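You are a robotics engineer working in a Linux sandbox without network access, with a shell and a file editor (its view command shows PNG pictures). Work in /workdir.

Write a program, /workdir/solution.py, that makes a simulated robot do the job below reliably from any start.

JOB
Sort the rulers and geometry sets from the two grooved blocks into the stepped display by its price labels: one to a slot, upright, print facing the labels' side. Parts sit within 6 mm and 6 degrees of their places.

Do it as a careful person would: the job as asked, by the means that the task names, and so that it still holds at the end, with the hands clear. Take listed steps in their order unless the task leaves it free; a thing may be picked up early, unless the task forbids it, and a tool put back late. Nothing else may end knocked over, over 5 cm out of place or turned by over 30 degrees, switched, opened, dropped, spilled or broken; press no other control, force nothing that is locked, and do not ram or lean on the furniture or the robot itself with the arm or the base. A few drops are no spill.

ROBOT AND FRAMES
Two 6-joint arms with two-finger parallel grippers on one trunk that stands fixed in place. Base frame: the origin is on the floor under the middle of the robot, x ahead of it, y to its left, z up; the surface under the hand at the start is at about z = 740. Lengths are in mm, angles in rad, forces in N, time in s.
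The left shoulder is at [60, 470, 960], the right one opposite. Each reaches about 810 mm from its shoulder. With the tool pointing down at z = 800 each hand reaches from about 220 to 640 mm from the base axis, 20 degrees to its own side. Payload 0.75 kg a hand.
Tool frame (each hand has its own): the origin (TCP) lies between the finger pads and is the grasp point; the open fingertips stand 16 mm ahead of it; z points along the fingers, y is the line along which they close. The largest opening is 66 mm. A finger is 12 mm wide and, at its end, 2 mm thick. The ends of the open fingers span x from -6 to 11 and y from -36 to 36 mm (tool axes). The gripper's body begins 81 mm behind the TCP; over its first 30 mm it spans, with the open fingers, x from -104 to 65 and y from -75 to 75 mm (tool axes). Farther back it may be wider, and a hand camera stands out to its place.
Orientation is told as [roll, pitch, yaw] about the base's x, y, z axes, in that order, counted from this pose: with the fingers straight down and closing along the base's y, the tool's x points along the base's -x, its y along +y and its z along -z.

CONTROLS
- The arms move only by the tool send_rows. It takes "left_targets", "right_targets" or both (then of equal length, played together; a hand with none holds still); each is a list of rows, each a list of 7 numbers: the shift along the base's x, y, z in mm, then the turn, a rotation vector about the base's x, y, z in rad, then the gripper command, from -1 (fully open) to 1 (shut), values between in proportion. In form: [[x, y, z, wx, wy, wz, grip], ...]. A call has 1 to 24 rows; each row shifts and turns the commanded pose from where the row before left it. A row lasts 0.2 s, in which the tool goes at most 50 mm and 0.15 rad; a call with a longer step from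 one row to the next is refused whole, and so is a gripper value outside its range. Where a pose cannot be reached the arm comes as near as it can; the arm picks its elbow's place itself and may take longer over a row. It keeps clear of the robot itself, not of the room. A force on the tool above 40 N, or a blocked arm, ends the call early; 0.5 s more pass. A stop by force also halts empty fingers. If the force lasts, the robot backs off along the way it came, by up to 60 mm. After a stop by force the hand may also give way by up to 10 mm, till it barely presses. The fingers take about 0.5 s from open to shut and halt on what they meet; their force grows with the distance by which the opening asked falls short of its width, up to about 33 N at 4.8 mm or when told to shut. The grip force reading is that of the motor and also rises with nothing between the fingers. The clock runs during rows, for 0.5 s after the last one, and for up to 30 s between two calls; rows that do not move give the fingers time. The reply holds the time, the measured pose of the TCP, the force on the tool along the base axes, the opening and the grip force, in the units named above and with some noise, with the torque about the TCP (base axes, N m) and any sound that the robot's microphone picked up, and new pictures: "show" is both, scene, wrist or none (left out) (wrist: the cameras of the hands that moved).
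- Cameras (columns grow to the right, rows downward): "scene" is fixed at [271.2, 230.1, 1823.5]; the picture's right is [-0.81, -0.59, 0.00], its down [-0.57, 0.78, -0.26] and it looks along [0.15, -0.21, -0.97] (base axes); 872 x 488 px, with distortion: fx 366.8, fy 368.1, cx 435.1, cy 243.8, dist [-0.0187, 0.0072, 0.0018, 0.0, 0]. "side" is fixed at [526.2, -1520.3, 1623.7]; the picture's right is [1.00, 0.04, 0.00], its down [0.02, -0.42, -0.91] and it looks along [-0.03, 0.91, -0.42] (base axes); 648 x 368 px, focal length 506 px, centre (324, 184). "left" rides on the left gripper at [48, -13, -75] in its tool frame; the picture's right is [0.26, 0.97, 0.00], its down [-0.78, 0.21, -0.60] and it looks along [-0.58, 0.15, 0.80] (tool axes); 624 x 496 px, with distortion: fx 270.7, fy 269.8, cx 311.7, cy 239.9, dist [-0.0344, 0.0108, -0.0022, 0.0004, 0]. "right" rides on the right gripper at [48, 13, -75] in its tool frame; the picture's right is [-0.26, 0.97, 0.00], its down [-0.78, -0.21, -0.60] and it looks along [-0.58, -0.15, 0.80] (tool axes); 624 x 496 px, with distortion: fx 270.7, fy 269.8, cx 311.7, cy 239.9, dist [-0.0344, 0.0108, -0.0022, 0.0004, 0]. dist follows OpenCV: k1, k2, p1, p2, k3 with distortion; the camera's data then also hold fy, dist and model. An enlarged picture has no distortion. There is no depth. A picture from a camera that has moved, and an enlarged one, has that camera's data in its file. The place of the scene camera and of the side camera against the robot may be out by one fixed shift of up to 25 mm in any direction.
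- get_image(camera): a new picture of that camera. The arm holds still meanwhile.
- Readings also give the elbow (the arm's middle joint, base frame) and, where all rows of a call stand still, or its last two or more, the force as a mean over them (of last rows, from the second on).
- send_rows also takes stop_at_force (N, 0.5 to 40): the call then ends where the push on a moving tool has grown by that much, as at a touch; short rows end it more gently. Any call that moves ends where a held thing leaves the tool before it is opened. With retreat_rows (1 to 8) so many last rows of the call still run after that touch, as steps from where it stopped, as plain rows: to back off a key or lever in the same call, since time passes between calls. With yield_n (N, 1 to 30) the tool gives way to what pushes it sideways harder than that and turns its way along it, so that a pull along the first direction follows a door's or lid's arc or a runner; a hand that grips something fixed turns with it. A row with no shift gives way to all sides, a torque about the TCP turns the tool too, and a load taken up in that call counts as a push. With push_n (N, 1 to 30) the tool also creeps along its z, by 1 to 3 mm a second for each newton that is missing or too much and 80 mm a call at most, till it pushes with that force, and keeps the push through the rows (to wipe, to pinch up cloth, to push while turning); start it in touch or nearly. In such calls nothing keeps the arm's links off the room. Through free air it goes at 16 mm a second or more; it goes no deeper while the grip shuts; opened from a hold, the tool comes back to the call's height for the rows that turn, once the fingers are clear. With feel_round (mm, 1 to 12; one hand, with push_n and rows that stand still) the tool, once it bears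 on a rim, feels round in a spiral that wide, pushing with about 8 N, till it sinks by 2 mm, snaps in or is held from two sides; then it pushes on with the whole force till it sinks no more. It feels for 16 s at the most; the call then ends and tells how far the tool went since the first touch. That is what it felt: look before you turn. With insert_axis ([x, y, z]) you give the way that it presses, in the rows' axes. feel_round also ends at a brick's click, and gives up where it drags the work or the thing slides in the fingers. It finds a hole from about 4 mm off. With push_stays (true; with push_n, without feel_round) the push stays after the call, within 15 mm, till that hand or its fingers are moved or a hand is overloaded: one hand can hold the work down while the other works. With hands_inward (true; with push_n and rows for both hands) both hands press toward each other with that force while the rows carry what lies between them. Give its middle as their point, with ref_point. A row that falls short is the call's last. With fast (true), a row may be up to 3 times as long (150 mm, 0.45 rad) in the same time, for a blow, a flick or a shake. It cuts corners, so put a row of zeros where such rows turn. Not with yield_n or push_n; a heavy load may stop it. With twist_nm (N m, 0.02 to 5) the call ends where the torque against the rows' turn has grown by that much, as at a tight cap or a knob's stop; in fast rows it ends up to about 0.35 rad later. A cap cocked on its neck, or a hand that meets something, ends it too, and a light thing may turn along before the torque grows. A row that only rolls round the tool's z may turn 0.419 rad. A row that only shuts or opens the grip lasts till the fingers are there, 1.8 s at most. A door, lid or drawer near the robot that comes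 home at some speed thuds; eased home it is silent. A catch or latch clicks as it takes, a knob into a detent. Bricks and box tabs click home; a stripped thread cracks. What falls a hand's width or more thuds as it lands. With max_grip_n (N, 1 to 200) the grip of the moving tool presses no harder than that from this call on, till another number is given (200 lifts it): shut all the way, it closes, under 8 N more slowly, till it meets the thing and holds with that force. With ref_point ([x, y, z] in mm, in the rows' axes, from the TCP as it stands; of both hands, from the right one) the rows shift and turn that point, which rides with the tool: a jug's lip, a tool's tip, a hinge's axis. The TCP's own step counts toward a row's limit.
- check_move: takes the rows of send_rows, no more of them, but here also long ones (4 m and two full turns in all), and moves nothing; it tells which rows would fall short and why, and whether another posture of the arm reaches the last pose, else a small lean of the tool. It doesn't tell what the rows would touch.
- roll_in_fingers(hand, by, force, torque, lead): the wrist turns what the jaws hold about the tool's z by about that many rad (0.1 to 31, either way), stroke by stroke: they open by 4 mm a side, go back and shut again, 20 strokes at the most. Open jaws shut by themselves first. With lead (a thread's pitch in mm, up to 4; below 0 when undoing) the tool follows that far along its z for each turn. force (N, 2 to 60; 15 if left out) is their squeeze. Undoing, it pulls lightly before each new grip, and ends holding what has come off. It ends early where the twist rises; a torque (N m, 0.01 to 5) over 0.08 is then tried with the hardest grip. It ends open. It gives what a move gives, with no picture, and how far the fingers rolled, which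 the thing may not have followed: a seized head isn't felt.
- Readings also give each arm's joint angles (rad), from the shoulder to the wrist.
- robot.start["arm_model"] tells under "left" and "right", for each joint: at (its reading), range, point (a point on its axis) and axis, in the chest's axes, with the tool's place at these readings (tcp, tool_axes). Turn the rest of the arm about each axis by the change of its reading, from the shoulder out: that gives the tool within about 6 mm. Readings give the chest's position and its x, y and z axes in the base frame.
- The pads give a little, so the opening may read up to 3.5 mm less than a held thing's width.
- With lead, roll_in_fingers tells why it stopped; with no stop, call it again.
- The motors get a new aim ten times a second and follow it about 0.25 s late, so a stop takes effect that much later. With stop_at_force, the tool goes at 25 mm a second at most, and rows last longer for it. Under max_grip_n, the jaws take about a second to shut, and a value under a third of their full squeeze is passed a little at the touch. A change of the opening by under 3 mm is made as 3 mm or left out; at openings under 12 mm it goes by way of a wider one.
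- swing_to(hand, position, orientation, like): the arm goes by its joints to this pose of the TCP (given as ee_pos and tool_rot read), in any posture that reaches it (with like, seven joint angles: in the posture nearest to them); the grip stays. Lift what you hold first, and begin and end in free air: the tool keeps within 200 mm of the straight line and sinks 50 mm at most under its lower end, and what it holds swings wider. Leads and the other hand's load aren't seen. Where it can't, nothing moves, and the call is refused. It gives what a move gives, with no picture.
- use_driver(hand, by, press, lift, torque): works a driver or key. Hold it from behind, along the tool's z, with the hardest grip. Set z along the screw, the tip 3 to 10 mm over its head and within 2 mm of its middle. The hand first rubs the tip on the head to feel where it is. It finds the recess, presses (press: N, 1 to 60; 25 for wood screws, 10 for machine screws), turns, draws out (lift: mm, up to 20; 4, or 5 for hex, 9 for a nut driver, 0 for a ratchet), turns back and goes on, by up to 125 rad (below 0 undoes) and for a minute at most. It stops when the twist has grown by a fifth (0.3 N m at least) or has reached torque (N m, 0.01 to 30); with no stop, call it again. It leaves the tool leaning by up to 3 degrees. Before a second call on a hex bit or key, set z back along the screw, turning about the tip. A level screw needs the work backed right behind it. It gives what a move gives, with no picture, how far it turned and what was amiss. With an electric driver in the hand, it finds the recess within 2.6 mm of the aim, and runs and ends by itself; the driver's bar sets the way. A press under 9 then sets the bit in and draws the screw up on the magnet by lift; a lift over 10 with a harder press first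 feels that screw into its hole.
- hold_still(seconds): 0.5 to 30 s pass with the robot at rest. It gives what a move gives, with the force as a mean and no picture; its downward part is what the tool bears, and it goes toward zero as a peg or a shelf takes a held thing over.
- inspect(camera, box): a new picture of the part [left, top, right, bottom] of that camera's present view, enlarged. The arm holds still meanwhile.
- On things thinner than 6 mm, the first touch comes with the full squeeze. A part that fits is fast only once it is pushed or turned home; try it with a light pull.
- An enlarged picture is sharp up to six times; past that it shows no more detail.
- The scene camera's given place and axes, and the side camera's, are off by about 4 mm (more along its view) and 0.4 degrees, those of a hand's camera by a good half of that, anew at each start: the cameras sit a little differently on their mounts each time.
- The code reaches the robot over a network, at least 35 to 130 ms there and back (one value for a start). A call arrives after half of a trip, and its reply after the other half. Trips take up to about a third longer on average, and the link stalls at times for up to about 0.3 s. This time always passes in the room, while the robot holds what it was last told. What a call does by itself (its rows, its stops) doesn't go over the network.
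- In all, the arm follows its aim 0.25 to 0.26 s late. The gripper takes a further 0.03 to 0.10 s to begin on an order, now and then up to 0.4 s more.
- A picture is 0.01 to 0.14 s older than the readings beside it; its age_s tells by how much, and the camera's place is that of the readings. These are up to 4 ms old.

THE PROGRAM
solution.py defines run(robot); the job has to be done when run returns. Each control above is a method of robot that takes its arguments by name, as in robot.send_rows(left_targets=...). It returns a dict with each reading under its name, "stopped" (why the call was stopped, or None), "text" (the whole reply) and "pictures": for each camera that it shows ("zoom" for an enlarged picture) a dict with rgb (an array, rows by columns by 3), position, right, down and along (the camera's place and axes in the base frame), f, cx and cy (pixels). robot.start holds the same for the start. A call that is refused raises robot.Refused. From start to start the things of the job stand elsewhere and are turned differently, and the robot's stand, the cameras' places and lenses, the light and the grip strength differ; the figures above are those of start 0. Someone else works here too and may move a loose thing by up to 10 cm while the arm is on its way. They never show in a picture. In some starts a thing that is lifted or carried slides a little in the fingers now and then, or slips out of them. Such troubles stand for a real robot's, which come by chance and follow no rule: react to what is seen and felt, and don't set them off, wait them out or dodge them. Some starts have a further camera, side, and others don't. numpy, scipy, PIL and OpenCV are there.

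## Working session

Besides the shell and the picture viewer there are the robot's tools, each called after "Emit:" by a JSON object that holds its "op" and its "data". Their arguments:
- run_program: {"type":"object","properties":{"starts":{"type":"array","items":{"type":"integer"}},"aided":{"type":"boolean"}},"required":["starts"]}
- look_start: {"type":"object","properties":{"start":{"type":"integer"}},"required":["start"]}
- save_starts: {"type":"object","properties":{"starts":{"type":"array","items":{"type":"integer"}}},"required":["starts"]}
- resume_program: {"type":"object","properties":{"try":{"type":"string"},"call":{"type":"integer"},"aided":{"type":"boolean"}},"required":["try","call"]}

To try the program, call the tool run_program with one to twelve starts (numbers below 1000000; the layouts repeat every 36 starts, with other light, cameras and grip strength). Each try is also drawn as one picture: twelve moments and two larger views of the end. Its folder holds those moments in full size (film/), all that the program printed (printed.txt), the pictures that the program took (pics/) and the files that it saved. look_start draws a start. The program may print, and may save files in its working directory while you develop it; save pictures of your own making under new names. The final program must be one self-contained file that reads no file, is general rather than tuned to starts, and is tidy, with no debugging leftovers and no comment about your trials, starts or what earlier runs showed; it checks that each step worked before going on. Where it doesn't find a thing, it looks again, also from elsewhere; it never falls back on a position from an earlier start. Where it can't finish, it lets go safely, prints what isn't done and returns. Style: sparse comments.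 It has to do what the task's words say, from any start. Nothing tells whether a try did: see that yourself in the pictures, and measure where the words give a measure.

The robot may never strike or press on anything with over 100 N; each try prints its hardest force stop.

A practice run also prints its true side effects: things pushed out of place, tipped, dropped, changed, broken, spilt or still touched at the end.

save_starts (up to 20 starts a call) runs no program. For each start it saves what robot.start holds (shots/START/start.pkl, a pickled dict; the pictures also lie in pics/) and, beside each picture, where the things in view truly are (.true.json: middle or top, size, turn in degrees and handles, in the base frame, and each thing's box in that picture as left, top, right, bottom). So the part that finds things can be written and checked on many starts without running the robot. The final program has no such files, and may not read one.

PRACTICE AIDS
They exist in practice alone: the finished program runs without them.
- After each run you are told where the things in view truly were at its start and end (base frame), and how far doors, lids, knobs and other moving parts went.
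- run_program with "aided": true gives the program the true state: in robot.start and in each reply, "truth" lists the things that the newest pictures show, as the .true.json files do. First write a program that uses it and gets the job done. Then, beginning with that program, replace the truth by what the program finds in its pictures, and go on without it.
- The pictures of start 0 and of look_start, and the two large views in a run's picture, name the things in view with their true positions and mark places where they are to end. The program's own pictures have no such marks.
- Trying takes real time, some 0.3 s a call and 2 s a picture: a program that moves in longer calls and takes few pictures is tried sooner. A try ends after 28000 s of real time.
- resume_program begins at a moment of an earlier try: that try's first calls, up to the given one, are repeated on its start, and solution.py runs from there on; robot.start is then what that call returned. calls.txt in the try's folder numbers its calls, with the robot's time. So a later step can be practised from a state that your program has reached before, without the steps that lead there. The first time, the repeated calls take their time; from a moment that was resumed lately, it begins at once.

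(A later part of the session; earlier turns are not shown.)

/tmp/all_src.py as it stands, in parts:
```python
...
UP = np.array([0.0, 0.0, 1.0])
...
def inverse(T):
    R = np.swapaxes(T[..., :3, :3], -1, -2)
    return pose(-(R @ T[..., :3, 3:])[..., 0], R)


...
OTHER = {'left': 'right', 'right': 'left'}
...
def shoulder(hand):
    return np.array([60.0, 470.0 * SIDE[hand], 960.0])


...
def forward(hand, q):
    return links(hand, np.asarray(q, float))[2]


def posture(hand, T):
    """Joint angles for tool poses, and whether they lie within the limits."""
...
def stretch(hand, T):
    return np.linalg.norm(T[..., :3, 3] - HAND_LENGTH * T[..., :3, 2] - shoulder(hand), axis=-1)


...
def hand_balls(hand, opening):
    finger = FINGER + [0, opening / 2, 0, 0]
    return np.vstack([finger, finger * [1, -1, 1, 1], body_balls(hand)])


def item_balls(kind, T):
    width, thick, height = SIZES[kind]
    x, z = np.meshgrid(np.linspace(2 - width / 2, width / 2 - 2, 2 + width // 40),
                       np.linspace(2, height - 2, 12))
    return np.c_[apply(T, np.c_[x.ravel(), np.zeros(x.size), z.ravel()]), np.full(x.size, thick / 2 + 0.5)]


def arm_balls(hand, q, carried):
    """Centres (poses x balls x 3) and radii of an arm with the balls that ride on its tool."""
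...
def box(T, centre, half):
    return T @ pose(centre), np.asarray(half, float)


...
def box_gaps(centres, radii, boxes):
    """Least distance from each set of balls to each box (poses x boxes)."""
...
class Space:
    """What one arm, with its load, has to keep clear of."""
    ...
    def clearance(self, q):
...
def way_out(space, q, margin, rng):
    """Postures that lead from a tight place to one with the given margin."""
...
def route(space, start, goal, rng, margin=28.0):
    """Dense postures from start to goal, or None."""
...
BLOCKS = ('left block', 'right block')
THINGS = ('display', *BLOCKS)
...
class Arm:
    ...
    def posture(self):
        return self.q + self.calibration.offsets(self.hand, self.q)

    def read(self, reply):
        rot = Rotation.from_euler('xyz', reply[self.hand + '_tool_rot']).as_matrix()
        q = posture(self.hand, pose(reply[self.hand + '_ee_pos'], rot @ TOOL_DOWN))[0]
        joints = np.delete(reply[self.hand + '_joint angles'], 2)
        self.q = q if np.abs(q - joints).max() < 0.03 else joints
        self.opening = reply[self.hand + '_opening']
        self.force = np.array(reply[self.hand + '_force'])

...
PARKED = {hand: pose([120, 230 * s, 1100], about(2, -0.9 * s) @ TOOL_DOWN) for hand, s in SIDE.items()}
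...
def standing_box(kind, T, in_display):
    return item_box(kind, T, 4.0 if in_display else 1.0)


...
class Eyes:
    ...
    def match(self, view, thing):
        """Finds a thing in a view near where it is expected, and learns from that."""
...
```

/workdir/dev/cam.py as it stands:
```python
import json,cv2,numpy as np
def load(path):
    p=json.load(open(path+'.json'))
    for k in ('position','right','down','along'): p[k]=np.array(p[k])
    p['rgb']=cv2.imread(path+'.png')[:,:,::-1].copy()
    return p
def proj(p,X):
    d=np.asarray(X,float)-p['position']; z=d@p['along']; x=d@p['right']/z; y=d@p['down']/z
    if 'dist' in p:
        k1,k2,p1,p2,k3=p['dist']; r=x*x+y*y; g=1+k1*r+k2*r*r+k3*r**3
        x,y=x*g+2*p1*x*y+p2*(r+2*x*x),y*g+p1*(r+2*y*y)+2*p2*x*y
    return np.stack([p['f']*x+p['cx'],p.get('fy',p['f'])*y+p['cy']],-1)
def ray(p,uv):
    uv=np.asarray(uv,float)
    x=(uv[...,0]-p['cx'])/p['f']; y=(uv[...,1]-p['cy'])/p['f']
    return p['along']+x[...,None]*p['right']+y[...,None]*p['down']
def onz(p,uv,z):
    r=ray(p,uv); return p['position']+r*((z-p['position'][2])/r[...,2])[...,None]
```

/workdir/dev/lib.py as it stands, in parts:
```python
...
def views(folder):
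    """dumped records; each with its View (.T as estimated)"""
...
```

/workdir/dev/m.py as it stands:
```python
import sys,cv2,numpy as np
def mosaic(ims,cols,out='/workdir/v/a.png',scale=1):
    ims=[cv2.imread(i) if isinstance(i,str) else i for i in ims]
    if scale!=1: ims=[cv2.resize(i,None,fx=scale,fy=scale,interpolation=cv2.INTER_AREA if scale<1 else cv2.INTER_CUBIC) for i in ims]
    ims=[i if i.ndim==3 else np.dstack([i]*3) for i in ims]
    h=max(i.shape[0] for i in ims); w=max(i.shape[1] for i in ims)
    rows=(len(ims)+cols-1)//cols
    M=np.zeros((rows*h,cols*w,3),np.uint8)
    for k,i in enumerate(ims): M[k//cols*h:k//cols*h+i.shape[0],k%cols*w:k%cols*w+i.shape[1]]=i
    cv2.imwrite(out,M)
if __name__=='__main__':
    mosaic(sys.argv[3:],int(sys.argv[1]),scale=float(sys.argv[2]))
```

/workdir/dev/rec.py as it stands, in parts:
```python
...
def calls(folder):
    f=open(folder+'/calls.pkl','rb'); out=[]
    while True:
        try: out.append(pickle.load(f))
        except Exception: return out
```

View /workdir/v/a.png

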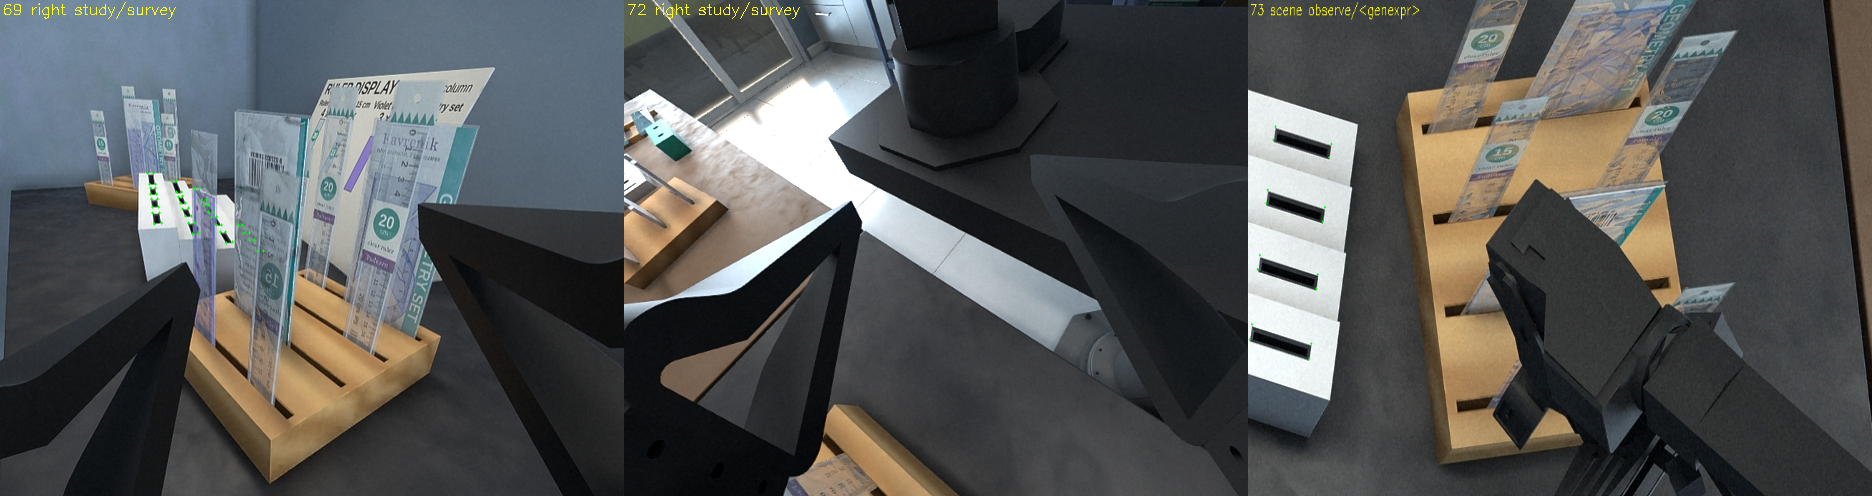

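```bash
cd /workdir/dev; cat rec.py; python - <<'E'
from lib import *
from rec import calls
C=calls('../runs/018_start57')
for k in (70,71): print({a:b for a,b in C[k][3].items() if a in('text','stopped')}, C[k][5], list(C[k][3]))
import collections,re
cnt=collections.Counter()
for f in sorted(glob.glob('../runs/01[4-8]_*')):
    try: C=calls(f)
    except Exception as e: continue
    for c in C:
        t=c[5] or ''
        cnt[re.sub(r'[-\d.]+','#',str(t))[:260]]+=1
for k,v in cnt.most_common(30): print(v,k)
E
```

```text
# dev only: logs every call and reply (without pictures)
import pickle,time
class Rec:
    def __init__(s,robot):
        s._r=robot; s.start=robot.start; s.Refused=robot.Refused; s._f=open('calls.pkl','wb'); s.n=0; s.truth=None; s.note=''
        s._put('start',{},robot.start,0)
    def _put(s,name,kw,r,dt):
        d={k:v for k,v in r.items() if k not in('pictures','text')}
        pickle.dump((s.n,name,kw,d,dt,s.note),s._f); s._f.flush()
    def __getattr__(s,name):
        f=getattr(s._r,name)
        def g(**kw):
            t=time.time(); r=f(**kw); s.n+=1; s.truth=r.get("truth") or s.truth; s._put(name,kw,r,time.time()-t); return r
        return g
def calls(folder):
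    f=open(folder+'/calls.pkl','rb'); out=[]
    while True:
        try: out.append(pickle.load(f))
        except Exception: return out
{'stopped': None}  ['stopped', 'time_s', 'left_ee_pos', 'left_tool_rot', 'left_force', 'left_wrist_torque', 'left_opening', 'left_gripper_force', 'left_joint angles', 'left_elbow', 'right_ee_pos', 'right_tool_rot', 'right_force', 'right_wrist_torque', 'right_opening', 'right_gripper_force', 'right_joint angles', 'right_elbow', 'right hand out of reach, approached as far as the arm can', "right joints allow a turn about the tool's z of", 'chest position', 'chest axes', 'truth']
{'stopped': None}  ['stopped', 'time_s', 'left_ee_pos', 'left_tool_rot', 'left_force', 'left_wrist_torque', 'left_opening', 'left_gripper_force', 'left_joint angles', 'left_elbow', 'right_ee_pos', 'right_tool_rot', 'right_force', 'right_wrist_torque', 'right_opening', 'right_gripper_force', 'right_joint angles', 'right_elbow', 'right hand out of reach, approached as far as the arm can', "right joints allow a turn about the tool's z of", 'chest position', 'chest axes', 'truth']
23306 
13 A
13 B
13 C
13 D
13 E
13 F
13 G
12 H
10 grip
8 go
8 pre
```

```bash
cd /workdir/dev; python - <<'E'
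from lib import *
from rec import calls
import collections,re
C=calls('../runs/018_start57')
for k in (70,71): print({a:b for a,b in C[k][3].items() if 'reach' in a or 'allow' in a})
base=set(C[3][3])|set(C[0][3])
cnt=collections.Counter(); ex=[]
for f in sorted(glob.glob('../runs/0*_*')):
    try: C=calls(f)
    except Exception as e: continue
    for c in C:
        for a,b in c[3].items():
            if a not in base:
                cnt[re.sub(r'[-\d.]+','#',a)]+=1
                if 'out of reach' in a or 'robot' in a:
                    h='left' if 'left' in a else 'right'
                    q=np.delete(c[3][h+'_joint angles'],2); ex.append((f[8:],c[0],h,q,str(b)[:90],np.array(c[3][h+'_ee_pos']),stretch(h,forward(h,q)).round()))
for k,v in cnt.most_common(30): print(v,k)
print(len(ex))
for e in ex:
    if e[-1]<590: print(*e)
E
```

```text
{'right hand out of reach, approached as far as the arm can': "row 15 (row 15: the arm would meet the robot's body; short by 6.0 mm and 0.07 rad)", "right joints allow a turn about the tool's z of": [2.094, 0.0]}
{'right hand out of reach, approached as far as the arm can': 'row 11 (row 11: joint 5 at its end (1 is at the shoulder); short by 10.0 mm and 0.07 rad)', "right joints allow a turn about the tool's z of": [2.967, -2.967]}
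8924 right joints allow a turn about the tool's z of
3735 stops so far
3366 # times; it has an f, cx and cy of its own
1557 left_mean force
1557 right_mean force
603 taken
30 stopped in row # (left hand)
18 stopped in row # (right hand)
9 right hand out of reach, approached as far as the arm can
7 left hand out of reach, approached as far as the arm can
2 the right forearm leant on something, up to # N
16
013_start10 243 right [ 1.29  0.31  1.76 -1.37  0.84 -0.41] row 17 (row 17: the arm would meet the other arm; short by 11.0 mm and 0.0 rad) [341.6 -13.7 993.6] 431.0
016_start4 68 right [-0.1  -0.35  2.58  0.27  1.23 -1.52] row 14 (row 14: the arm would meet the robot's body; short by 8.0 mm and 0.105 rad) [ 196.1 -433.4  894.4] 224.0
018_start47 70 right [-0.28 -0.21  2.54  0.45  1.64  0.05] row 15 (row 15: the arm would meet the robot's body; short by 9.0 mm and 0.105 rad) [ 160.8 -409.9  938.2] 235.0
018_start50 64 right [ 0.61 -0.02  2.5  -0.41  1.45  0.14] row 13 (row 13: the arm would meet the robot's body; short by 4.0 mm and 0.052 rad) [ 196.8 -471.1  893.8] 247.0
018_start57 70 right [-0.04  0.25  2.48  0.56  1.7   0.16] row 15 (row 15: the arm would meet the robot's body; short by 6.0 mm and 0.07 rad) [ 150.3 -368.6  916.7] 251.0
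018_start57 71 right [ 0.7   0.52  1.65 -0.07  2.19 -0.04] row 11 (row 11: joint 5 at its end (1 is at the shoulder); short by 10.0 mm and 0.07 rad) [ 267.5 -308.7  952.9] 453.0
018_start74 655 left [ 0.45 -0.23  2.55 -0.35  1.52 -1.42] row 24 (row 24: the arm would meet the robot's body; short by 12.0 mm and 0.087 rad) [168.5 492.7 916.7] 232.0
018_start74 656 left [ 0.45 -0.23  2.55 -0.34  1.52 -1.42] row 1 (row 1: the arm would meet the robot's body; short by 19.0 mm and 0.122 rad) [168.4 492.7 916.7] 232.0
```

```bash
cd /workdir/dev; python - <<'E'
from lib import *
from rec import calls
import collections,re
rows=[]
def info(h,q,op):
    c,r=arm_balls(h,q,hand_balls(h,op)); c=c[0][:-9]; r=r[:-9]
    d=c-shoulder(h); 
    rad=np.hypot(d[:,0],d[:,1])-r
    low=d[:,2]-r<60
    k=np.argmin(np.where(low,rad,999))
    return np.where(low,rad,999).min().round(), d[k].round(), k, (c[:,2]-r).min().round()
for f in sorted(glob.glob('../runs/0*_*')):
    try: C=calls(f)
    except Exception as e: continue
    for c in C:
        for a,b in c[3].items():
            if 'leant' in a: print(f,c[0],a,b)
            if 'out of reach' in a:
                h='left' if 'left' in a else 'right'
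                q=np.delete(c[3][h+'_joint angles'],2); print(f[8:],c[0],h,q,str(b)[:100],info(h,q,c[3][h+'_opening']),stretch(h,forward(h,q)).round())
        if c[1]=='send_rows':
            h='left' if 'left_targets' in c[2] else 'right'
            q=np.delete(c[3][h+'_joint angles'],2); rows.append((info(h,q,c[3][h+'_opening']),f[8:],c[0],q,any('out of reach' in a for a in c[3])))
rows.sort(key=lambda r:r[0][0])
for r in rows[:25]: print(r)
E
python - <<'E'
import pickle
s=pickle.load(open('/workdir/shots/0/start.pkl','rb'))
print(s.keys()); print(s['arm_model']['right'])
E
```

```text
013_start10 243 right [ 1.29  0.31  1.76 -1.37  0.84 -0.41] row 17 (row 17: the arm would meet the other arm; short by 11.0 mm and 0.0 rad) (np.float64(415.0), array([202., 387.,  34.]), np.int64(31), np.float64(963.0)) 431.0
../runs/013_start10 243 the right forearm leant on something, up to 6 N 
../runs/013_start10 245 the right forearm leant on something, up to 6 N 
015_start49 2 right [ 0.97  0.84  0.2  -0.    2.14  0.97] row 7 (row 7: the arm is stretched; short by 12.0 mm and 0.017 rad) (np.float64(999.0), array([287., 458.,  93.]), np.int64(0), np.float64(1049.0)) 606.0
016_start4 68 right [-0.1  -0.35  2.58  0.27  1.23 -1.52] row 14 (row 14: the arm would meet the robot's body; short by 8.0 mm and 0.105 rad) (np.float64(86.0), array([105.,  24.,  34.]), np.int64(31), np.float64(867.0)) 224.0
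017_start37 977 right [ 0.37  0.91  0.27 -0.38  2.   -1.25] row 3 (row 3: the arm is stretched; short by 7.0 mm and 0.052 rad) (np.float64(521.0), array([511., 126.,  64.]), np.int64(2), np.float64(1009.0)) 605.0
018_start39 2 right [ 0.95  0.78  0.22 -0.    2.16  0.95] row 8 (row 8: joint 5 at its end (1 is at the shoulder); short by 3.0 mm and 0.0 rad) (np.float64(999.0), array([288., 441., 123.]), np.int64(0), np.float64(1079.0)) 606.0
018_start47 70 right [-0.28 -0.21  2.54  0.45  1.64  0.05] row 15 (row 15: the arm would meet the robot's body; short by 9.0 mm and 0.105 rad) (np.float64(73.0), array([81., 16., -9.]), np.int64(19), np.float64(909.0)) 235.0
018_start50 64 right [ 0.61 -0.02  2.5  -0.41  1.45  0.14] row 13 (row 13: the arm would meet the robot's body; short by 4.0 mm and 0.052 rad) (np.float64(103.0), array([105.,  37., -57.]), np.int64(6), np.float64(871.0)) 247.0
018_start56 1156 left [ 0.64  0.98  0.24  0.27  1.75 -0.79] row 2 (row 2: the arm is stretched; short by 10.0 mm and 0.017 rad) (np.float64(559.0), array([ 433., -371.,   66.]), np.int64(22), np.float64(976.0)) 606.0
018_start56 1160 left [ 0.64  0.94  0.22  0.27  1.8  -0.78] row 1 (row 1: the arm is stretched; short by 21.0 mm and 0.035 rad) (np.float64(568.0), array([ 433., -379.,   63.]), np.int64(17), np.float64(999.0)) 606.0
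018_start56 1170 left [ 0.63  0.93  0.23  0.28  1.83 -0.79] row 2 (row 2: the arm is stretched; short by 28.0 mm and 0.035 rad) (np.float64(550.0), array([ 413., -374.,   67.]), np.int64(17), np.float64(1001.0)) 606.0
018_start57 70 right [-0.04  0.25  2.48  0.56  1.7   0.16] row 15 (row 15: the arm would meet the robot's body; short by 6.0 mm and 0.07 rad) (np.float64(90.0), array([ 83.,  53., -27.]), np.int64(19), np.float64(821.0)) 251.0
018_start57 71 right [ 0.7   0.52  1.65 -0.07  2.19 -0.04] row 11 (row 11: joint 5 at its end (1 is at the shoulder); short by 10.0 mm and 0.07 rad) (np.float64(245.0), array([176., 178., -10.]), np.int64(0), np.float64(876.0)) 453.0
018_start61 288 left [ 1.76  0.97  0.24 -2.46  1.55 -1.08] row 5 (row 5: the arm is stretched; short by 18.0 mm and 0.052 rad) (np.float64(999.0), array([  28., -530.,  384.]), np.int64(0), np.float64(1149.0)) 606.0
018_start61 289 left [ 1.76  0.97  0.23 -2.46  1.55 -1.08] row 1 (row 1: the arm is stretched; short by 10.0 mm and 0.122 rad) (np.float64(999.0), array([  30., -522.,  391.]), np.int64(0), np.float64(1157.0)) 606.0
018_start74 655 left [ 0.45 -0.23  2.55 -0.35  1.52 -1.42] row 24 (row 24: the arm would meet the robot's body; short by 12.0 mm and 0.087 rad) (np.float64(79.0), array([100., -12.,  56.]), np.int64(26), np.float64(894.0)) 232.0
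018_start74 656 left [ 0.45 -0.23  2.55 -0.34  1.52 -1.42] row 1 (row 1: the arm would meet the robot's body; short by 19.0 mm and 0.122 rad) (np.float64(79.0), array([100., -12.,  56.]), np.int64(26), np.float64(894.0)) 232.0
((np.float64(43.0), array([49., 42., 79.]), np.int64(26), np.float64(961.0)), '013_start13', 20, array([-1.36, -0.91,  2.62,  0.63,  1.44, -2.2 ]), False)
((np.float64(59.0), array([64.,  6., 45.]), np.int64(0), np.float64(976.0)), '018_start56', 77, array([ 0.39, -0.47,  2.36, -0.02,  1.9 ,  0.61]), False)
((np.float64(68.0), array([  1., -96.,  61.]), np.int64(36), np.float64(959.0)), '017_start58', 58, array([-1.58, -0.26,  2.52,  0.86,  1.76,  2.01]), False)
((np.float64(73.0), array([ 69., -50.,  71.]), np.int64(12), np.float64(956.0)), '018_start47', 66, array([-1.43, -0.36,  2.58,  0.69,  1.79, -1.85]), False)
((np.float64(73.0), array([81., 16., -9.]), np.int64(19), np.float64(909.0)), '018_start47', 70, array([-0.28, -0.21,  2.54,  0.45,  1.64,  0.05]), True)
((np.float64(79.0), array([100., -12.,  56.]), np.int64(26), np.float64(894.0)), '018_start74', 655, array([ 0.45, -0.23,  2.55, -0.35,  1.52, -1.42]), True)
((np.float64(79.0), array([100., -12.,  56.]), np.int64(26), np.float64(894.0)), '018_start74', 656, array([ 0.45, -0.23,  2.55, -0.34,  1.52, -1.42]), True)
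((np.float64(85.0), array([ 77., -45.,  -4.]), np.int64(13), np.float64(890.0)), '018_start74', 650, array([ 0.83,  0.23,  2.32, -0.15,  1.92, -1.27]), False)
((np.float64(86.0), array([105.,  24.,  34.]), np.int64(31), np.float64(867.0)), '016_start4', 68, array([-0.1 , -0.35,  2.58,  0.27,  1.23, -1.52]), True)
((np.float64(86.0), array([ 71., -81.,  56.]), np.int64(26), np.float64(988.0)), '018_start56', 1181, array([ 1.32, -0.66,  2.61, -0.87,  1.69,  0.22]), False)
((np.float64(87.0), array([ 63., -81.,  45.]), np.int64(39), np.float64(943.0)), '016_start16', 45, array([ 1.57, -0.45,  2.64, -0.88,  1.61,  0.89]), False)
((np.float64(88.0), array([  54., -103.,   85.]), np.int64(36), np.float64(942.0)), '017_start58', 57, array([-0.71, -0.47,  2.46,  0.46,  1.64,  1.94]), False)
((np.float64(90.0), array([ 52., -91.,  -7.]), np.int64(39), np.float64(907.0)), '018_start56', 1306, array([ 1.53, -0.17,  2.66, -0.77,  1.59,  1.36]), False)
((np.float64(90.0), array([ 83.,  53., -27.]), np.int64(19), np.float64(821.0)), '018_start57', 70, array([-0.04,  0.25,  2.48,  0.56,  1.7 ,  0.16]), True)
((np.float64(92.0), array([ 54., -92.,  60.]), np.int64(39), np.float64(950.0)), '016_start0', 64, array([-1.45, -0.22,  2.53,  0.74,  1.84, -1.3 ]), False)
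((np.float64(94.0), array([  42., -108.,   72.]), np.int64(26), np.float64(965.0)), '018_start56', 1278, array([ 1.55, -0.34,  2.49, -0.85,  1.88, -0.18]), False)
((np.float64(96.0), array([101., -45.,  60.]), np.int64(39), np.float64(941.0)), '018_start74', 64, array([-1.08, -0.33,  2.6 ,  0.87,  1.64, -1.03]), False)
((np.float64(100.0), array([ 97., -84.,  83.]), np.int64(37), np.float64(997.0)), '015_start18', 60, array([-1.12, -0.8 ,  2.61,  1.19,  1.71,  1.12]), False)
((np.float64(103.0), array([105.,  37., -57.]), np.int64(6), np.float64(871.0)), '018_start50', 64, array([ 0.61, -0.02,  2.5 , -0.41,  1.45,  0.14]), True)
((np.float64(104.0), array([ 68., -97.,  24.]), np.int64(39), np.float64(936.0)), '018_start56', 1185, array([ 1.36, -0.33,  2.58, -0.75,  1.58,  1.17]), False)
((np.float64(107.0), array([  61., -102.,  -22.]), np.int64(25), np.float64(876.0)), '013_start10', 24, array([ 1.61,  0.04,  2.58, -0.79,  1.66,  0.33]), False)
((np.float64(112.0), array([ 97.,  65., -64.]), np.int64(0), np.float64(868.0)), '015_start7', 57, array([ 0.21, -0.12,  2.45,  0.29,  1.37, -2.12]), False)
((np.float64(115.0), array([125., -55.,  58.]), np.int64(26), np.float64(915.0)), '018_start47', 68, array([-1.1 , -0.25,  2.63,  1.24,  1.65,  0.49]), False)
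((np.float64(115.0), array([ 79., 119.,  82.]), np.int64(37), np.float64(996.0)), '018_start57', 52, array([-1.31, -0.73,  2.57,  1.22,  1.51,  1.25]), False)
((np.float64(117.0), array([121., -17.,  62.]), np.int64(0), np.float64(982.0)), '018_start72', 66, array([-1.35, -0.47,  2.47,  0.65,  1.84, -1.67]), False)
dict_keys(['stopped', 'text', 'time_s', 'left_ee_pos', 'left_tool_rot', 'left_force', 'left_wrist_torque', 'left_opening', 'left_gripper_force', 'left_joint angles', 'left_elbow', 'right_ee_pos', 'right_tool_rot', 'right_force', 'right_wrist_torque', 'right_opening', 'right_gripper_force', 'right_joint angles', 'right_elbow', 'chest position', 'chest axes', 'pictures', 'arm_model'])
{'at': [0.91822, 0.35168, 0.0, 1.30463, 0.00105, 1.49714, 0.91508], 'range': [[-3.05433, 3.05433], [-1.81514, 1.22173], [0.0, 0.0], [0.03491, 3.10669], [-3.05433, 3.05433], [-1.8326, 2.19911], [-3.05433, 3.05433]], 'point': [[60.0, -470.0, -48.1], [60.0, -470.0, 0.0], [60.0, -470.0, 0.0], [156.7, -343.5, 261.1], [277.7, -185.2, 244.1], [338.2, -106.0, 235.5], [337.4, -106.9, 130.8]], 'axis': [[0.0, 0.0, 1.0], [-0.7945, 0.6073, 0.0], [0.0, 0.0, 0.0], [-0.7945, 0.6073, 0.0], [0.605, 0.7916, -0.0853], [-0.7945, 0.6073, 0.001], [-0.0079, -0.0088, -0.9999]], 'slides': [False, False, False, False, False, False, False], 'tcp': [336.7, -107.8, 35.8], 'tool_axes': [[-1.0, -0.0022, 0.0072], [-0.0023, 1.0, -0.0088], [-0.0071, -0.0088, -0.9999]]}
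```

```bash
cd /workdir; python - <<'E'
import cv2,numpy as np
a=cv2.imread('shots/0/pics/000_scene.png'); b=cv2.imread('shots/0/pics/000_side.png')
a=cv2.resize(a,None,fx=1.5,fy=1.5); b=cv2.resize(b,None,fx=2,fy=2)
o=np.zeros((a.shape[0]+b.shape[0],max(a.shape[1],b.shape[1]),3),np.uint8); o[:a.shape[0],:a.shape[1]]=a; o[a.shape[0]:,:b.shape[1]]=b
cv2.imwrite('v/b.png',np.clip(o*1.4,0,255).astype(np.uint8))
E
```

```text
(no output)
```

View /workdir/v/b.png

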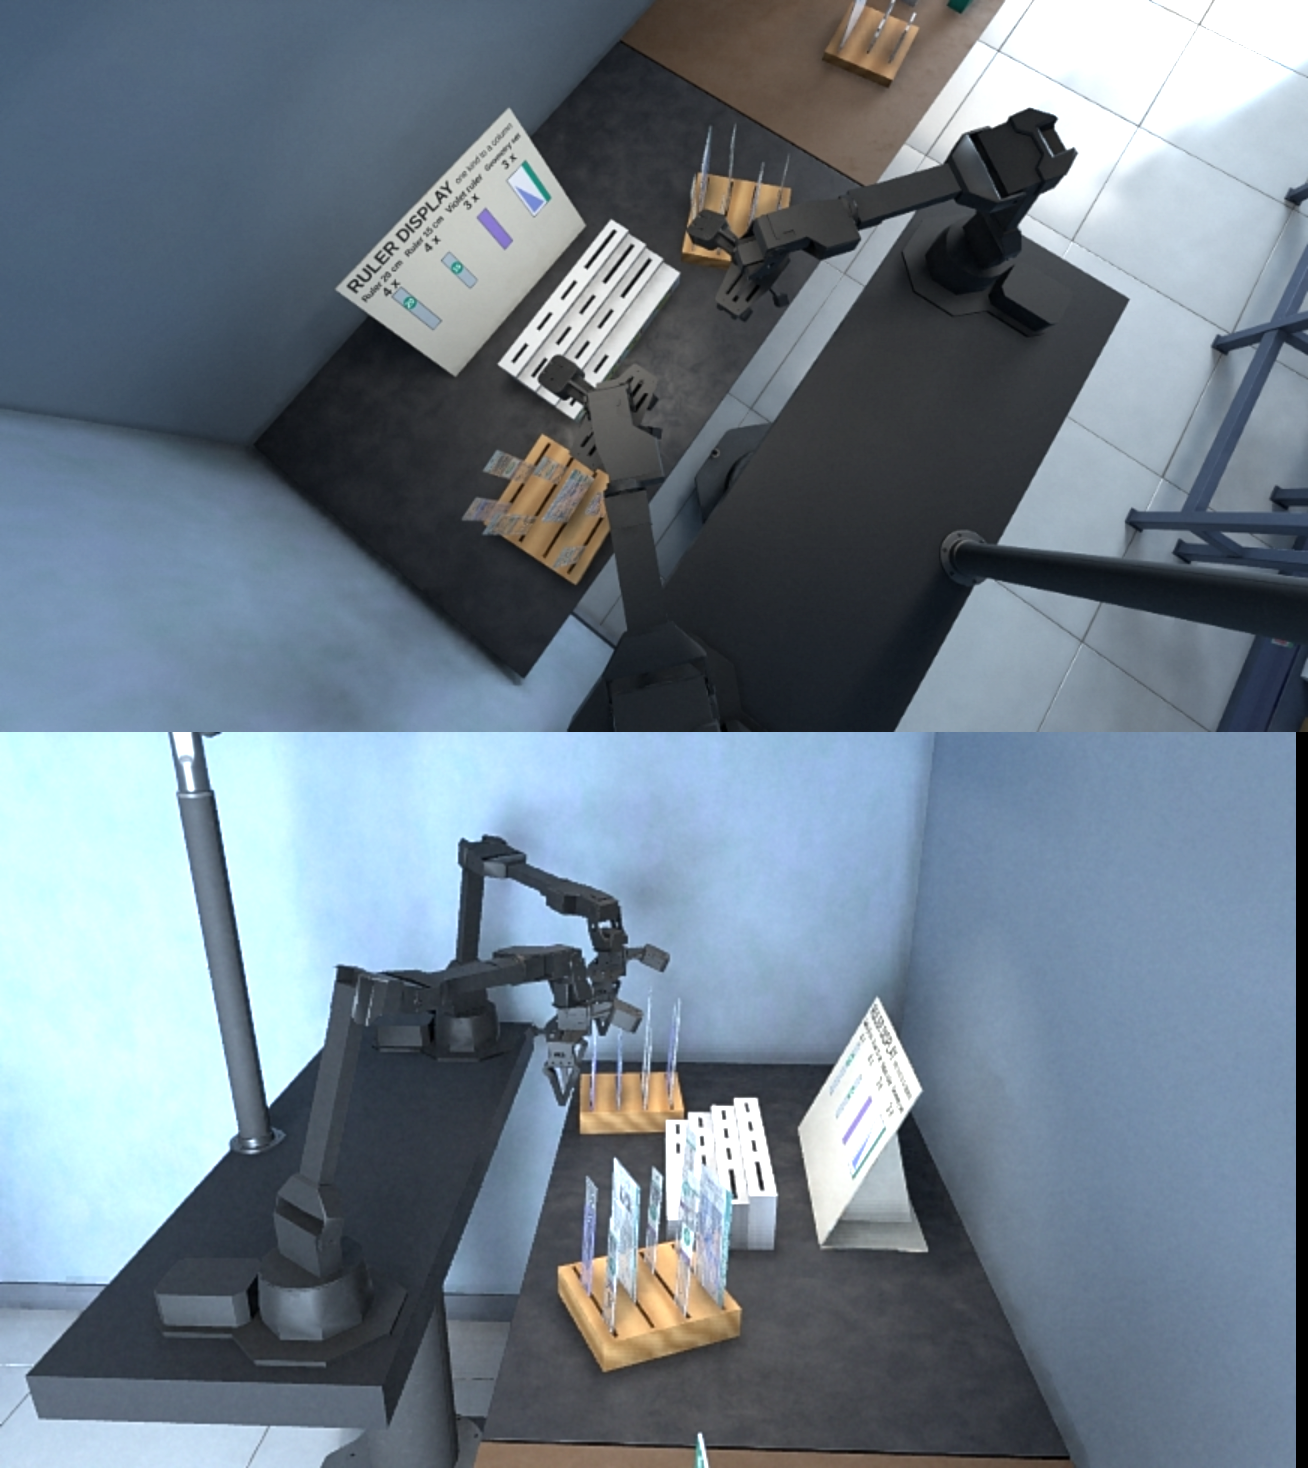

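```bash
cd /workdir/dev; cat > t40.py <<'E'
from lib import *
def stuck(folder,n,hand):
    V=views('/workdir/runs/'+folder); d=min(V,key=lambda d:abs(d['n']-n))
    boxes=d['fixed']+[standing_box(k,T,h=='display') for k,h,T,s in d['items'] if h in THINGS]
    if not d['items']: boxes+=[box(d['things'][b],125*UP,[95,105,125]) for b in BLOCKS]
    T=d['tools'][hand]; balls=hand_balls(hand,3 if any(h==hand for k,h,X,s in d['items']) else 66)
    for k,h,X,s in d['items']:
        if h==hand: balls=np.vstack([balls,item_balls(k,inverse(T)@X)])
    q=posture(hand,T)[0]; o=OTHER[hand]; c,r=arm_balls(o,posture(o,PARKED[o])[0],hand_balls(o,20))
    return Space(hand,balls,boxes,(c[0],r)),q
if __name__=='__main__':
  for a in (('018_start56',1164,'left'),('018_start57',72,'right')):
    sp,q=stuck(*a); c,r=arm_balls(a[2],q,sp.carried)
    print(q,sp.clearance(q),box_gaps(c[:,:-3],r[:-3],sp.boxes).round())
    rng=np.random.default_rng(0)
    for k in range(3):
        p,cl=way_out(sp,q,28,rng); print(len(p),cl,p[-1],forward(a[2],p[-1])[:3,3]-forward(a[2],q)[:3,3])
    t=time.time(); R=route(sp,q,posture(a[2],PARKED[a[2]])[0],rng); print(None if R is None else len(R),time.time()-t)
E
python t40.py; python ov.py 018_start56:1146,1150,1164
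```

```text
[ 0.67  0.9   0.31  0.22  1.73 -0.8 ] [16.21] [[ 98. 237. 462. 337. 720. 261. 324. 136.  69.  33.  16.  29. 287. 211.  57.  42.  75. 101.  74.  33.  39.  63.  24.  46.  42.  60.  75.]]
1 16.2088623046875 [ 0.67  0.9   0.31  0.22  1.73 -0.8 ] [0. 0. 0.]
1 16.2088623046875 [ 0.67  0.9   0.31  0.22  1.73 -0.8 ] [0. 0. 0.]
1 16.2088623046875 [ 0.67  0.9   0.31  0.22  1.73 -0.8 ] [0. 0. 0.]
140 0.24999451637268066
[ 0.69  0.52  1.65 -0.05  2.2  -0.09] [-28.] [[137. 120. 436. 852. 373. 271. 460. 267. 171. 143. 122. 112. 521.  92. 465. -28.]]
1 -28.0 [ 0.69  0.52  1.65 -0.05  2.2  -0.09] [0. 0. 0.]
1 -28.0 [ 0.69  0.52  1.65 -0.05  2.2  -0.09] [0. 0. 0.]
1 -28.0 [ 0.69  0.52  1.65 -0.05  2.2  -0.09] [0. 0. 0.]
None 0.011464357376098633
```

View /workdir/v/a.png

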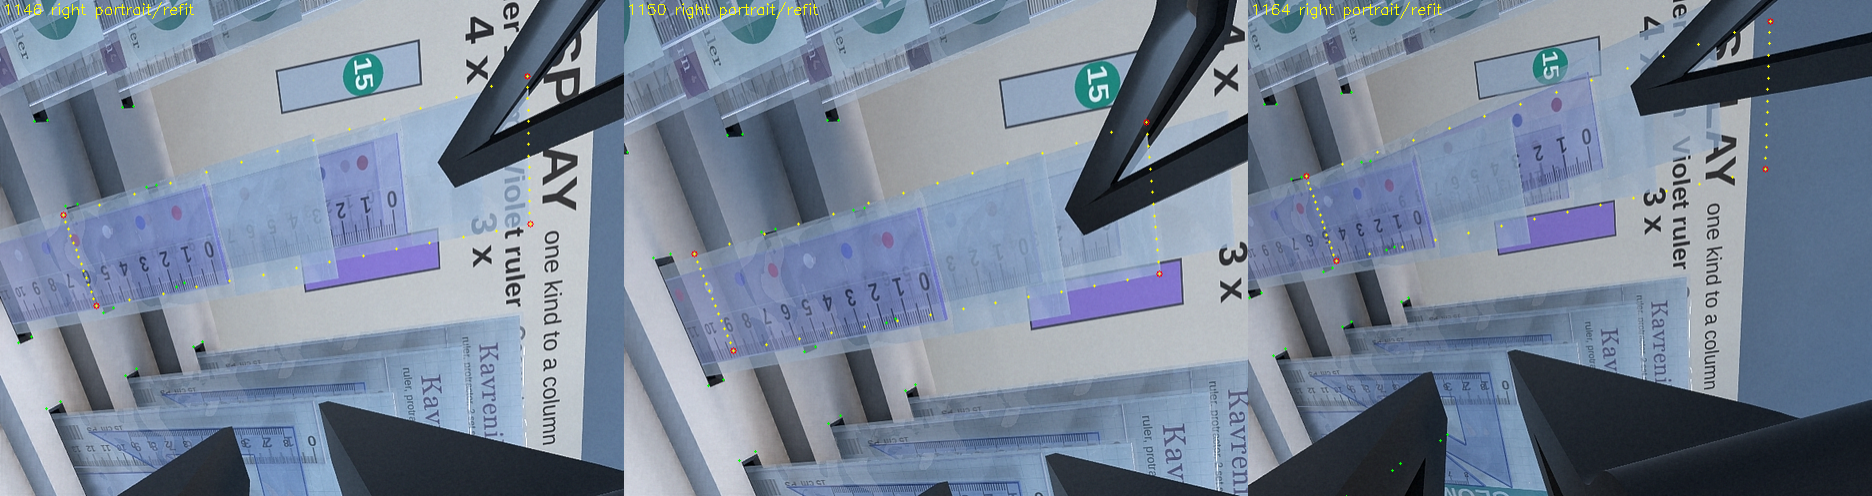

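```bash
cd /workdir/dev; cat > t41.py <<'E'
import glob,re,numpy as np,sys
np.set_printoptions(suppress=True,precision=1)
rows=[]
for f in sorted(sum([glob.glob(a) for a in sys.argv[1:]],[])):
    L=open(f+'/log.txt').read().split('\n'); ctx='';prev=None
    for i,l in enumerate(L):
        if ' MOVE ' in l: ctx='pick'
        elif ' CHAIN ' in l: ctx='air'
        elif ' settle ' in l: ctx='ins'
        elif ' confirm display' in l: ctx='watch'
        m=re.match(r'(\d+) refit (\w+ \w+) ([\d.]+) \[(.*)\] ([\d.]+)',l)
        if m and ' truth ' in L[i+1]:
            t=np.array(re.search(r'\[(.*?)\]',L[i+1]).group(1).split(),float); mv=np.array(m.group(4).split(),float)
            rows.append((f[-11:],int(m.group(1)),ctx,m.group(2),float(m.group(3)),mv,float(m.group(5)),t))
print(len(rows))
for c in ('air','watch','ins'):
    R=[r for r in rows if r[2]==c]; mv=np.array([np.hypot(*r[5]) for r in R]); sc=np.array([r[4] for r in R])
    print(c,len(R),'moved pct',np.percentile(mv,[50,90,97,99]),'score pct',np.percentile(sc*100,[1,5,20,50]))
    for r in R:
        if np.hypot(*r[5])>(11 if c!='air' else 22) or np.abs(r[7][[0,2]]).max()>(6 if c!='air' else 14): print('  ',*r)
E
python t41.py '../runs/01[5678]_*'
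```

```text
1240
air 288 moved pct [ 2.3  6.5  9.1 18. ] score pct [19.  32.4 40.  49. ]
   018_start61 290 air geometry set 0.0 [36.5 11.6] 16.6 [ 13.2   3.6 -16.3]
   018_start74 657 air geometry set 0.0 [36.5 12.5] 16.6 [ 0.1 -1.  -2. ]
watch 506 moved pct [ 1.5  5.4 10.6 15. ] score pct [13.  20.2 34.  43. ]
   /016_start0 508 watch violet ruler 0.34 [ 1.5 -2. ] 0.0 [-6.6  0.1  0.7]
   /016_start0 532 watch violet ruler 0.21 [ 1. -1.] 0.0 [-6.1 -0.5  1.1]
   016_start16 1235 watch geometry set 0.07 [25.7  4.2] 4.2 [ 0.8  3.5 -0.1]
   016_start18 297 watch geometry set 0.48 [-16.6 -10.1] 5.2 [3.4 3.8 1.9]
   016_start18 310 watch geometry set 0.45 [-0.  8.] 0.0 [ 3.7  3.3 -6.6]
   /016_start2 150 watch geometry set 0.33 [-1.9  6.2] 0.6 [ 7.   2.5 -7.8]
   /016_start2 153 watch geometry set 0.35 [ 0.5 -1.5] 0.0 [ 6.8  2.5 -6.5]
   /016_start2 164 watch geometry set 0.35 [1. 1.] 0.0 [ 6.9  2.1 -6.7]
   /016_start2 173 watch geometry set 0.26 [-1.5  0. ] 0.0 [ 7.7  1.8 -6.9]
   /016_start2 275 watch short ruler 0.42 [17.4  0.5] 6.0 [ 7.4  0.4 -1.9]
   /016_start2 278 watch short ruler 0.52 [ 0.6 -0.5] 0.3 [ 6.7  0.4 -1. ]
   /016_start2 289 watch short ruler 0.51 [-0.  0.] 0.0 [ 6.7 -0.1 -0.9]
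   /016_start2 340 watch short ruler 0.4 [-2.5 -2.5] 0.0 [ 6.5 -0.8 -0.5]
   /016_start2 353 watch short ruler 0.41 [-5.4  0.7] 2.1 [ 6.5 -1.  -0.3]
   /016_start2 360 watch short ruler 0.39 [1.5 0.5] 0.5 [ 6.8 -0.2 -1.4]
   /016_start2 364 watch short ruler 0.34 [2. 0.] 0.7 [ 6.6 -1.1 -1.3]
   /016_start2 416 watch long ruler 0.49 [-2. -0.] 0.5 [ 7.3 -1.3 -1.2]
   /016_start2 434 watch long ruler 0.48 [-1.5 -0.5] 0.5 [ 6.6 -1.1 -1.6]
   /016_start2 448 watch long ruler 0.49 [-0.  1.] 0.0 [ 6.6 -1.4 -1.6]
   /016_start2 454 watch long ruler 0.44 [-0.5  0. ] 0.0 [ 6.3 -1.6 -2. ]
   /016_start2 528 watch geometry set 0.34 [-2.  -3.5] 0.0 [6.6 2.3 0.7]
   /016_start2 541 watch geometry set 0.37 [3.1 8.5] 0.9 [ 5.5  2.6 -7.4]
   /016_start2 549 watch geometry set 0.31 [ -0. -15.] 0.0 [5.6 3.3 8.2]
   /016_start2 722 watch long ruler 0.45 [0.1 2.5] 0.3 [ 6.7 -1.1 -0.8]
   /016_start2 731 watch long ruler 0.38 [-1.9  0.5] 0.5 [ 6.7 -1.8 -1.6]
   /016_start2 736 watch long ruler 0.3 [-0.6  0.5] 0.3 [ 6.5 -2.  -2.5]
   /016_start2 766 watch geometry set 0.36 [-11.4 -10.3] 3.2 [6.  2.7 7.9]
   /016_start2 773 watch geometry set 0.35 [ 2.8 -8.6] 0.8 [4.2 2.8 8.7]
   /016_start2 777 watch geometry set 0.43 [-0.5  0. ] 0.0 [5.1 2.7 9.1]
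   /016_start2 789 watch geometry set 0.42 [-0.  14.5] 0.0 [ 5.2  2.2 -6.1]
   /016_start2 792 watch geometry set 0.42 [1.9 1.2] 0.4 [ 5.6  2.1 -6.8]
   /016_start2 806 watch geometry set 0.43 [ 1.7 -0.2] 0.5 [ 5.8  2.3 -6.4]
   /016_start2 813 watch geometry set 0.39 [5. 8.] 1.7 [  5.5   1.6 -14.4]
   /016_start2 819 watch geometry set 0.42 [ -0.  -14.5] 0.0 [5.6 2.5 0.6]
   /016_start2 829 watch geometry set 0.43 [ 2.8 -7.1] 0.8 [5.2 1.5 8. ]
   /016_start2 832 watch geometry set 0.36 [ 1.4 14.2] 0.3 [ 5.4  2.5 -6.4]
   017_start19 615 watch short ruler 0.6 [-0.5  0.5] 0.0 [ 6.2 -6.  -0.4]
   017_start37 246 watch geometry set 0.42 [1. 8.] 0.0 [-0.4 -0.5 -7.3]
   017_start37 798 watch geometry set 0.37 [0.5 6.5] 0.0 [ 0.1 -1.4 -6.5]
   017_start37 1072 watch geometry set 0.56 [2. 8.] 0.0 [-0.8 -1.1 -7.3]
   017_start58 988 watch geometry set 0.66 [-13.    2.9] 4.4 [ 0.7 -0.7 -1.8]
   018_start42 197 watch geometry set 0.36 [3. 7.] 0.0 [ -8.    1.9 -12.7]
   018_start42 200 watch geometry set 0.32 [ -1.5 -12.4] 0.1 [-6.1  1.8 -0. ]
   018_start42 328 watch violet ruler 0.48 [ 0.  -0.5] 0.0 [-7.5  0.1 -1.2]
   018_start42 433 watch short ruler 0.68 [-1. -1.] 0.0 [-6.4  1.2 -0.4]
   018_start42 752 watch long ruler 0.65 [-3.1 -1. ] 0.3 [-6.7  1.4 -2.2]
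   018_start42 810 watch short ruler 0.62 [-0.5  0.5] 0.0 [-6.3  0.5  0.4]
   018_start42 878 watch long ruler 0.63 [-1.7 -1.5] 0.3 [-6.5  1.5 -0.9]
   018_start47 254 watch long ruler 0.56 [14.6  0.5] 3.7 [-0.5 -1.1 -1.4]
   018_start47 427 watch long ruler 0.59 [-6.7 -9. ] 1.7 [ 0.8 -1.7 -0.9]
   018_start51 363 watch long ruler 0.57 [13.2 -1.6] 3.5 [-1.1  4.2 -0.9]
   018_start74 118 watch geometry set 0.32 [0.5 7. ] 0.0 [ 6.9  1.1 -8.1]
   018_start74 122 watch geometry set 0.37 [ 0.5 -8. ] 0.0 [ 6.8  1.8 -0.2]
   018_start74 150 watch geometry set 0.32 [-0.  0.] 0.0 [ 5.1  1.2 -7.8]
   018_start74 197 watch geometry set 0.31 [ -0.5 -15. ] 0.0 [5.7 0.9 6.1]
   018_start74 200 watch geometry set 0.35 [-0.   7.5] 0.0 [ 6.2  1.2 -1. ]
   018_start74 204 watch geometry set 0.34 [-0.5  7.4] 0.1 [ 5.6  1.4 -8.5]
   018_start74 345 watch short ruler 0.55 [-1.5 -3.5] 0.7 [ 6.8 -0.3 -0.5]
   018_start74 536 watch long ruler 0.46 [-2.5 -0.5] 0.1 [ 7.  -2.5 -0.2]
   018_start74 584 watch geometry set 0.27 [-1.5  6.5] 0.0 [ 8.5  0.5 -8.3]
   018_start74 588 watch geometry set 0.4 [ 2.1 -0.7] 0.4 [ 5.4  1.1 -7.1]
   018_start74 736 watch geometry set 0.36 [-0.1 13.7] 0.3 [ 5.3  0.7 -7.8]
ins 446 moved pct [ 0.7  2.7  7.4 15.6] score pct [18.4 25.  36.  46. ]
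   017_start19 638 ins short ruler 0.55 [-2.  1.] 0.5 [ 6.3 -6.4  0.2]
   017_start37 254 ins geometry set 0.4 [-0.  0.] 0.0 [ 0.3 -0.8 -6.4]
   017_start37 262 ins geometry set 0.39 [ 1.4 -0.1] 0.3 [-0.3 -1.5 -7.2]
   017_start37 1080 ins geometry set 0.5 [-0.  0.] 0.0 [-1.6 -1.8 -7.4]
   017_start37 1088 ins geometry set 0.45 [0.5 0. ] 0.0 [-1.2 -2.6 -7.4]
   017_start46 845 ins violet ruler 0.23 [35.1  0.5] 6.1 [-25.7   0.9   2.7]
   017_start46 955 ins geometry set 0.12 [37.9  3.3] 6.8 [-1.6  0.7  0.2]
   018_start42 282 ins geometry set 0.4 [1.3 0.2] 0.3 [-6.2 -0.2 -0.3]
   018_start42 334 ins violet ruler 0.45 [ 0.5 -0. ] 0.0 [-7.  -0.8 -0.9]
   018_start42 340 ins violet ruler 0.42 [-0.5 -0.5] 0.0 [-6.8  0.2 -0.1]
   018_start42 442 ins short ruler 0.64 [1.3 0.5] 0.4 [-6.8  0.9  0.6]
   018_start42 446 ins short ruler 0.63 [ 1.9 -0.5] 0.7 [-7.7 -0.4  0.6]
   018_start42 502 ins long ruler 0.49 [0.5 0. ] 0.0 [-6.2  1.3 -1.5]
   018_start42 667 ins violet ruler 0.38 [-0.  -0.5] 0.0 [-6.8 -0.2  0.3]
   018_start42 672 ins violet ruler 0.34 [-0.   0.5] 0.0 [-6.3 -0.1  0.6]
   018_start42 764 ins long ruler 0.53 [ 1.  -0.5] 0.0 [-7.3 -0.6 -0.6]
   018_start42 823 ins short ruler 0.52 [-0.  0.] 0.0 [-6.2 -0.3  0.4]
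   018_start42 886 ins long ruler 0.6 [0.5 0. ] 0.0 [-6.8  1.5 -0.6]
   018_start42 892 ins long ruler 0.55 [-0.5 -0. ] 0.0 [-6.1  1.5 -1.1]
   018_start42 943 ins long ruler 0.6 [2. 0.] 0.5 [-6.6  1.1 -1.5]
   018_start42 999 ins short ruler 0.63 [-0.  -0.5] 0.0 [-6.1  2.3 -0.1]
   018_start42 1009 ins short ruler 0.54 [0.5 0. ] 0.0 [-6.3 -0.5 -0. ]
   018_start42 1013 ins short ruler 0.48 [ 0.4 -1. ] 0.1 [-7.  -1.8  0.6]
   018_start50 909 ins geometry set 0.24 [-11.5  10. ] 0.0 [  7.7  -1.  -11. ]
   018_start50 912 ins geometry set 0.22 [ 12.  -10.5] 0.0 [-4.3 -1.4 -0.5]
   018_start56 1045 ins geometry set 0.13 [37.3  5.6] 6.6 [-2.2 -4.   1.1]
   018_start56 1150 ins violet ruler 0.25 [53.6 23.8] 15.9 [-32.3  -1.7 -12.7]
   018_start56 1164 ins violet ruler 0.3 [  0.6 -13.7] 3.1 [-2.  -1.7 -1.5]
   018_start72 951 ins violet ruler 0.16 [-3.  14.5] 0.0 [-3.6  3.6 -0.6]
   018_start74 137 ins geometry set 0.32 [-0. 14.] 0.0 [ 5.6  0.7 -8. ]
   018_start74 147 ins geometry set 0.31 [1.  0.5] 0.0 [ 5.8  0.5 -8.2]
   018_start74 164 ins geometry set 0.33 [1.  0.5] 0.0 [ 4.7  0.  -8.3]
   018_start74 179 ins geometry set 0.31 [8.9 1.5] 3.1 [ 5.1  1.1 -8.1]
   018_start74 194 ins geometry set 0.29 [6.8 1.9] 2.3 [ 5.1  0.5 -8.4]
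   018_start74 216 ins geometry set 0.28 [ 1.5 -6.8] 0.3 [ 6.6 -0.  -0.8]
   018_start74 221 ins geometry set 0.27 [-0.5  7. ] 0.0 [ 7.5  1.8 -8.1]
   018_start74 354 ins short ruler 0.53 [1.3 0. ] 0.4 [ 6.3 -0.7 -0.7]
   018_start74 359 ins short ruler 0.5 [-0.  0.] 0.0 [ 7.1 -0.5 -1.1]
   018_start74 546 ins long ruler 0.45 [ 1.1 -0. ] 0.3 [ 7.5 -2.2 -0.6]
   018_start74 551 ins long ruler 0.47 [-0.  1.] 0.0 [ 7.1 -2.4 -1.5]
   018_start74 602 ins geometry set 0.33 [-0.5 -0.1] 0.1 [ 5.3  1.3 -7.8]
   018_start74 609 ins geometry set 0.38 [0.5 0. ] 0.0 [ 5.   1.5 -7.1]
   018_start74 616 ins geometry set 0.38 [ 0.  -0.5] 0.0 [ 5.3  1.9 -6.7]
   018_start74 709 ins geometry set 0.34 [ 0.5 14. ] 0.0 [  4.6   1.4 -16.1]
   018_start74 712 ins geometry set 0.31 [  2.7 -13.5] 0.9 [ 5.2  1.3 -0.9]
   018_start74 748 ins geometry set 0.33 [2.2 7.3] 0.5 [ 5.1  1.9 -7.7]
   018_start74 754 ins geometry set 0.32 [0.9 0.2] 0.3 [ 5.   2.4 -7.5]
```

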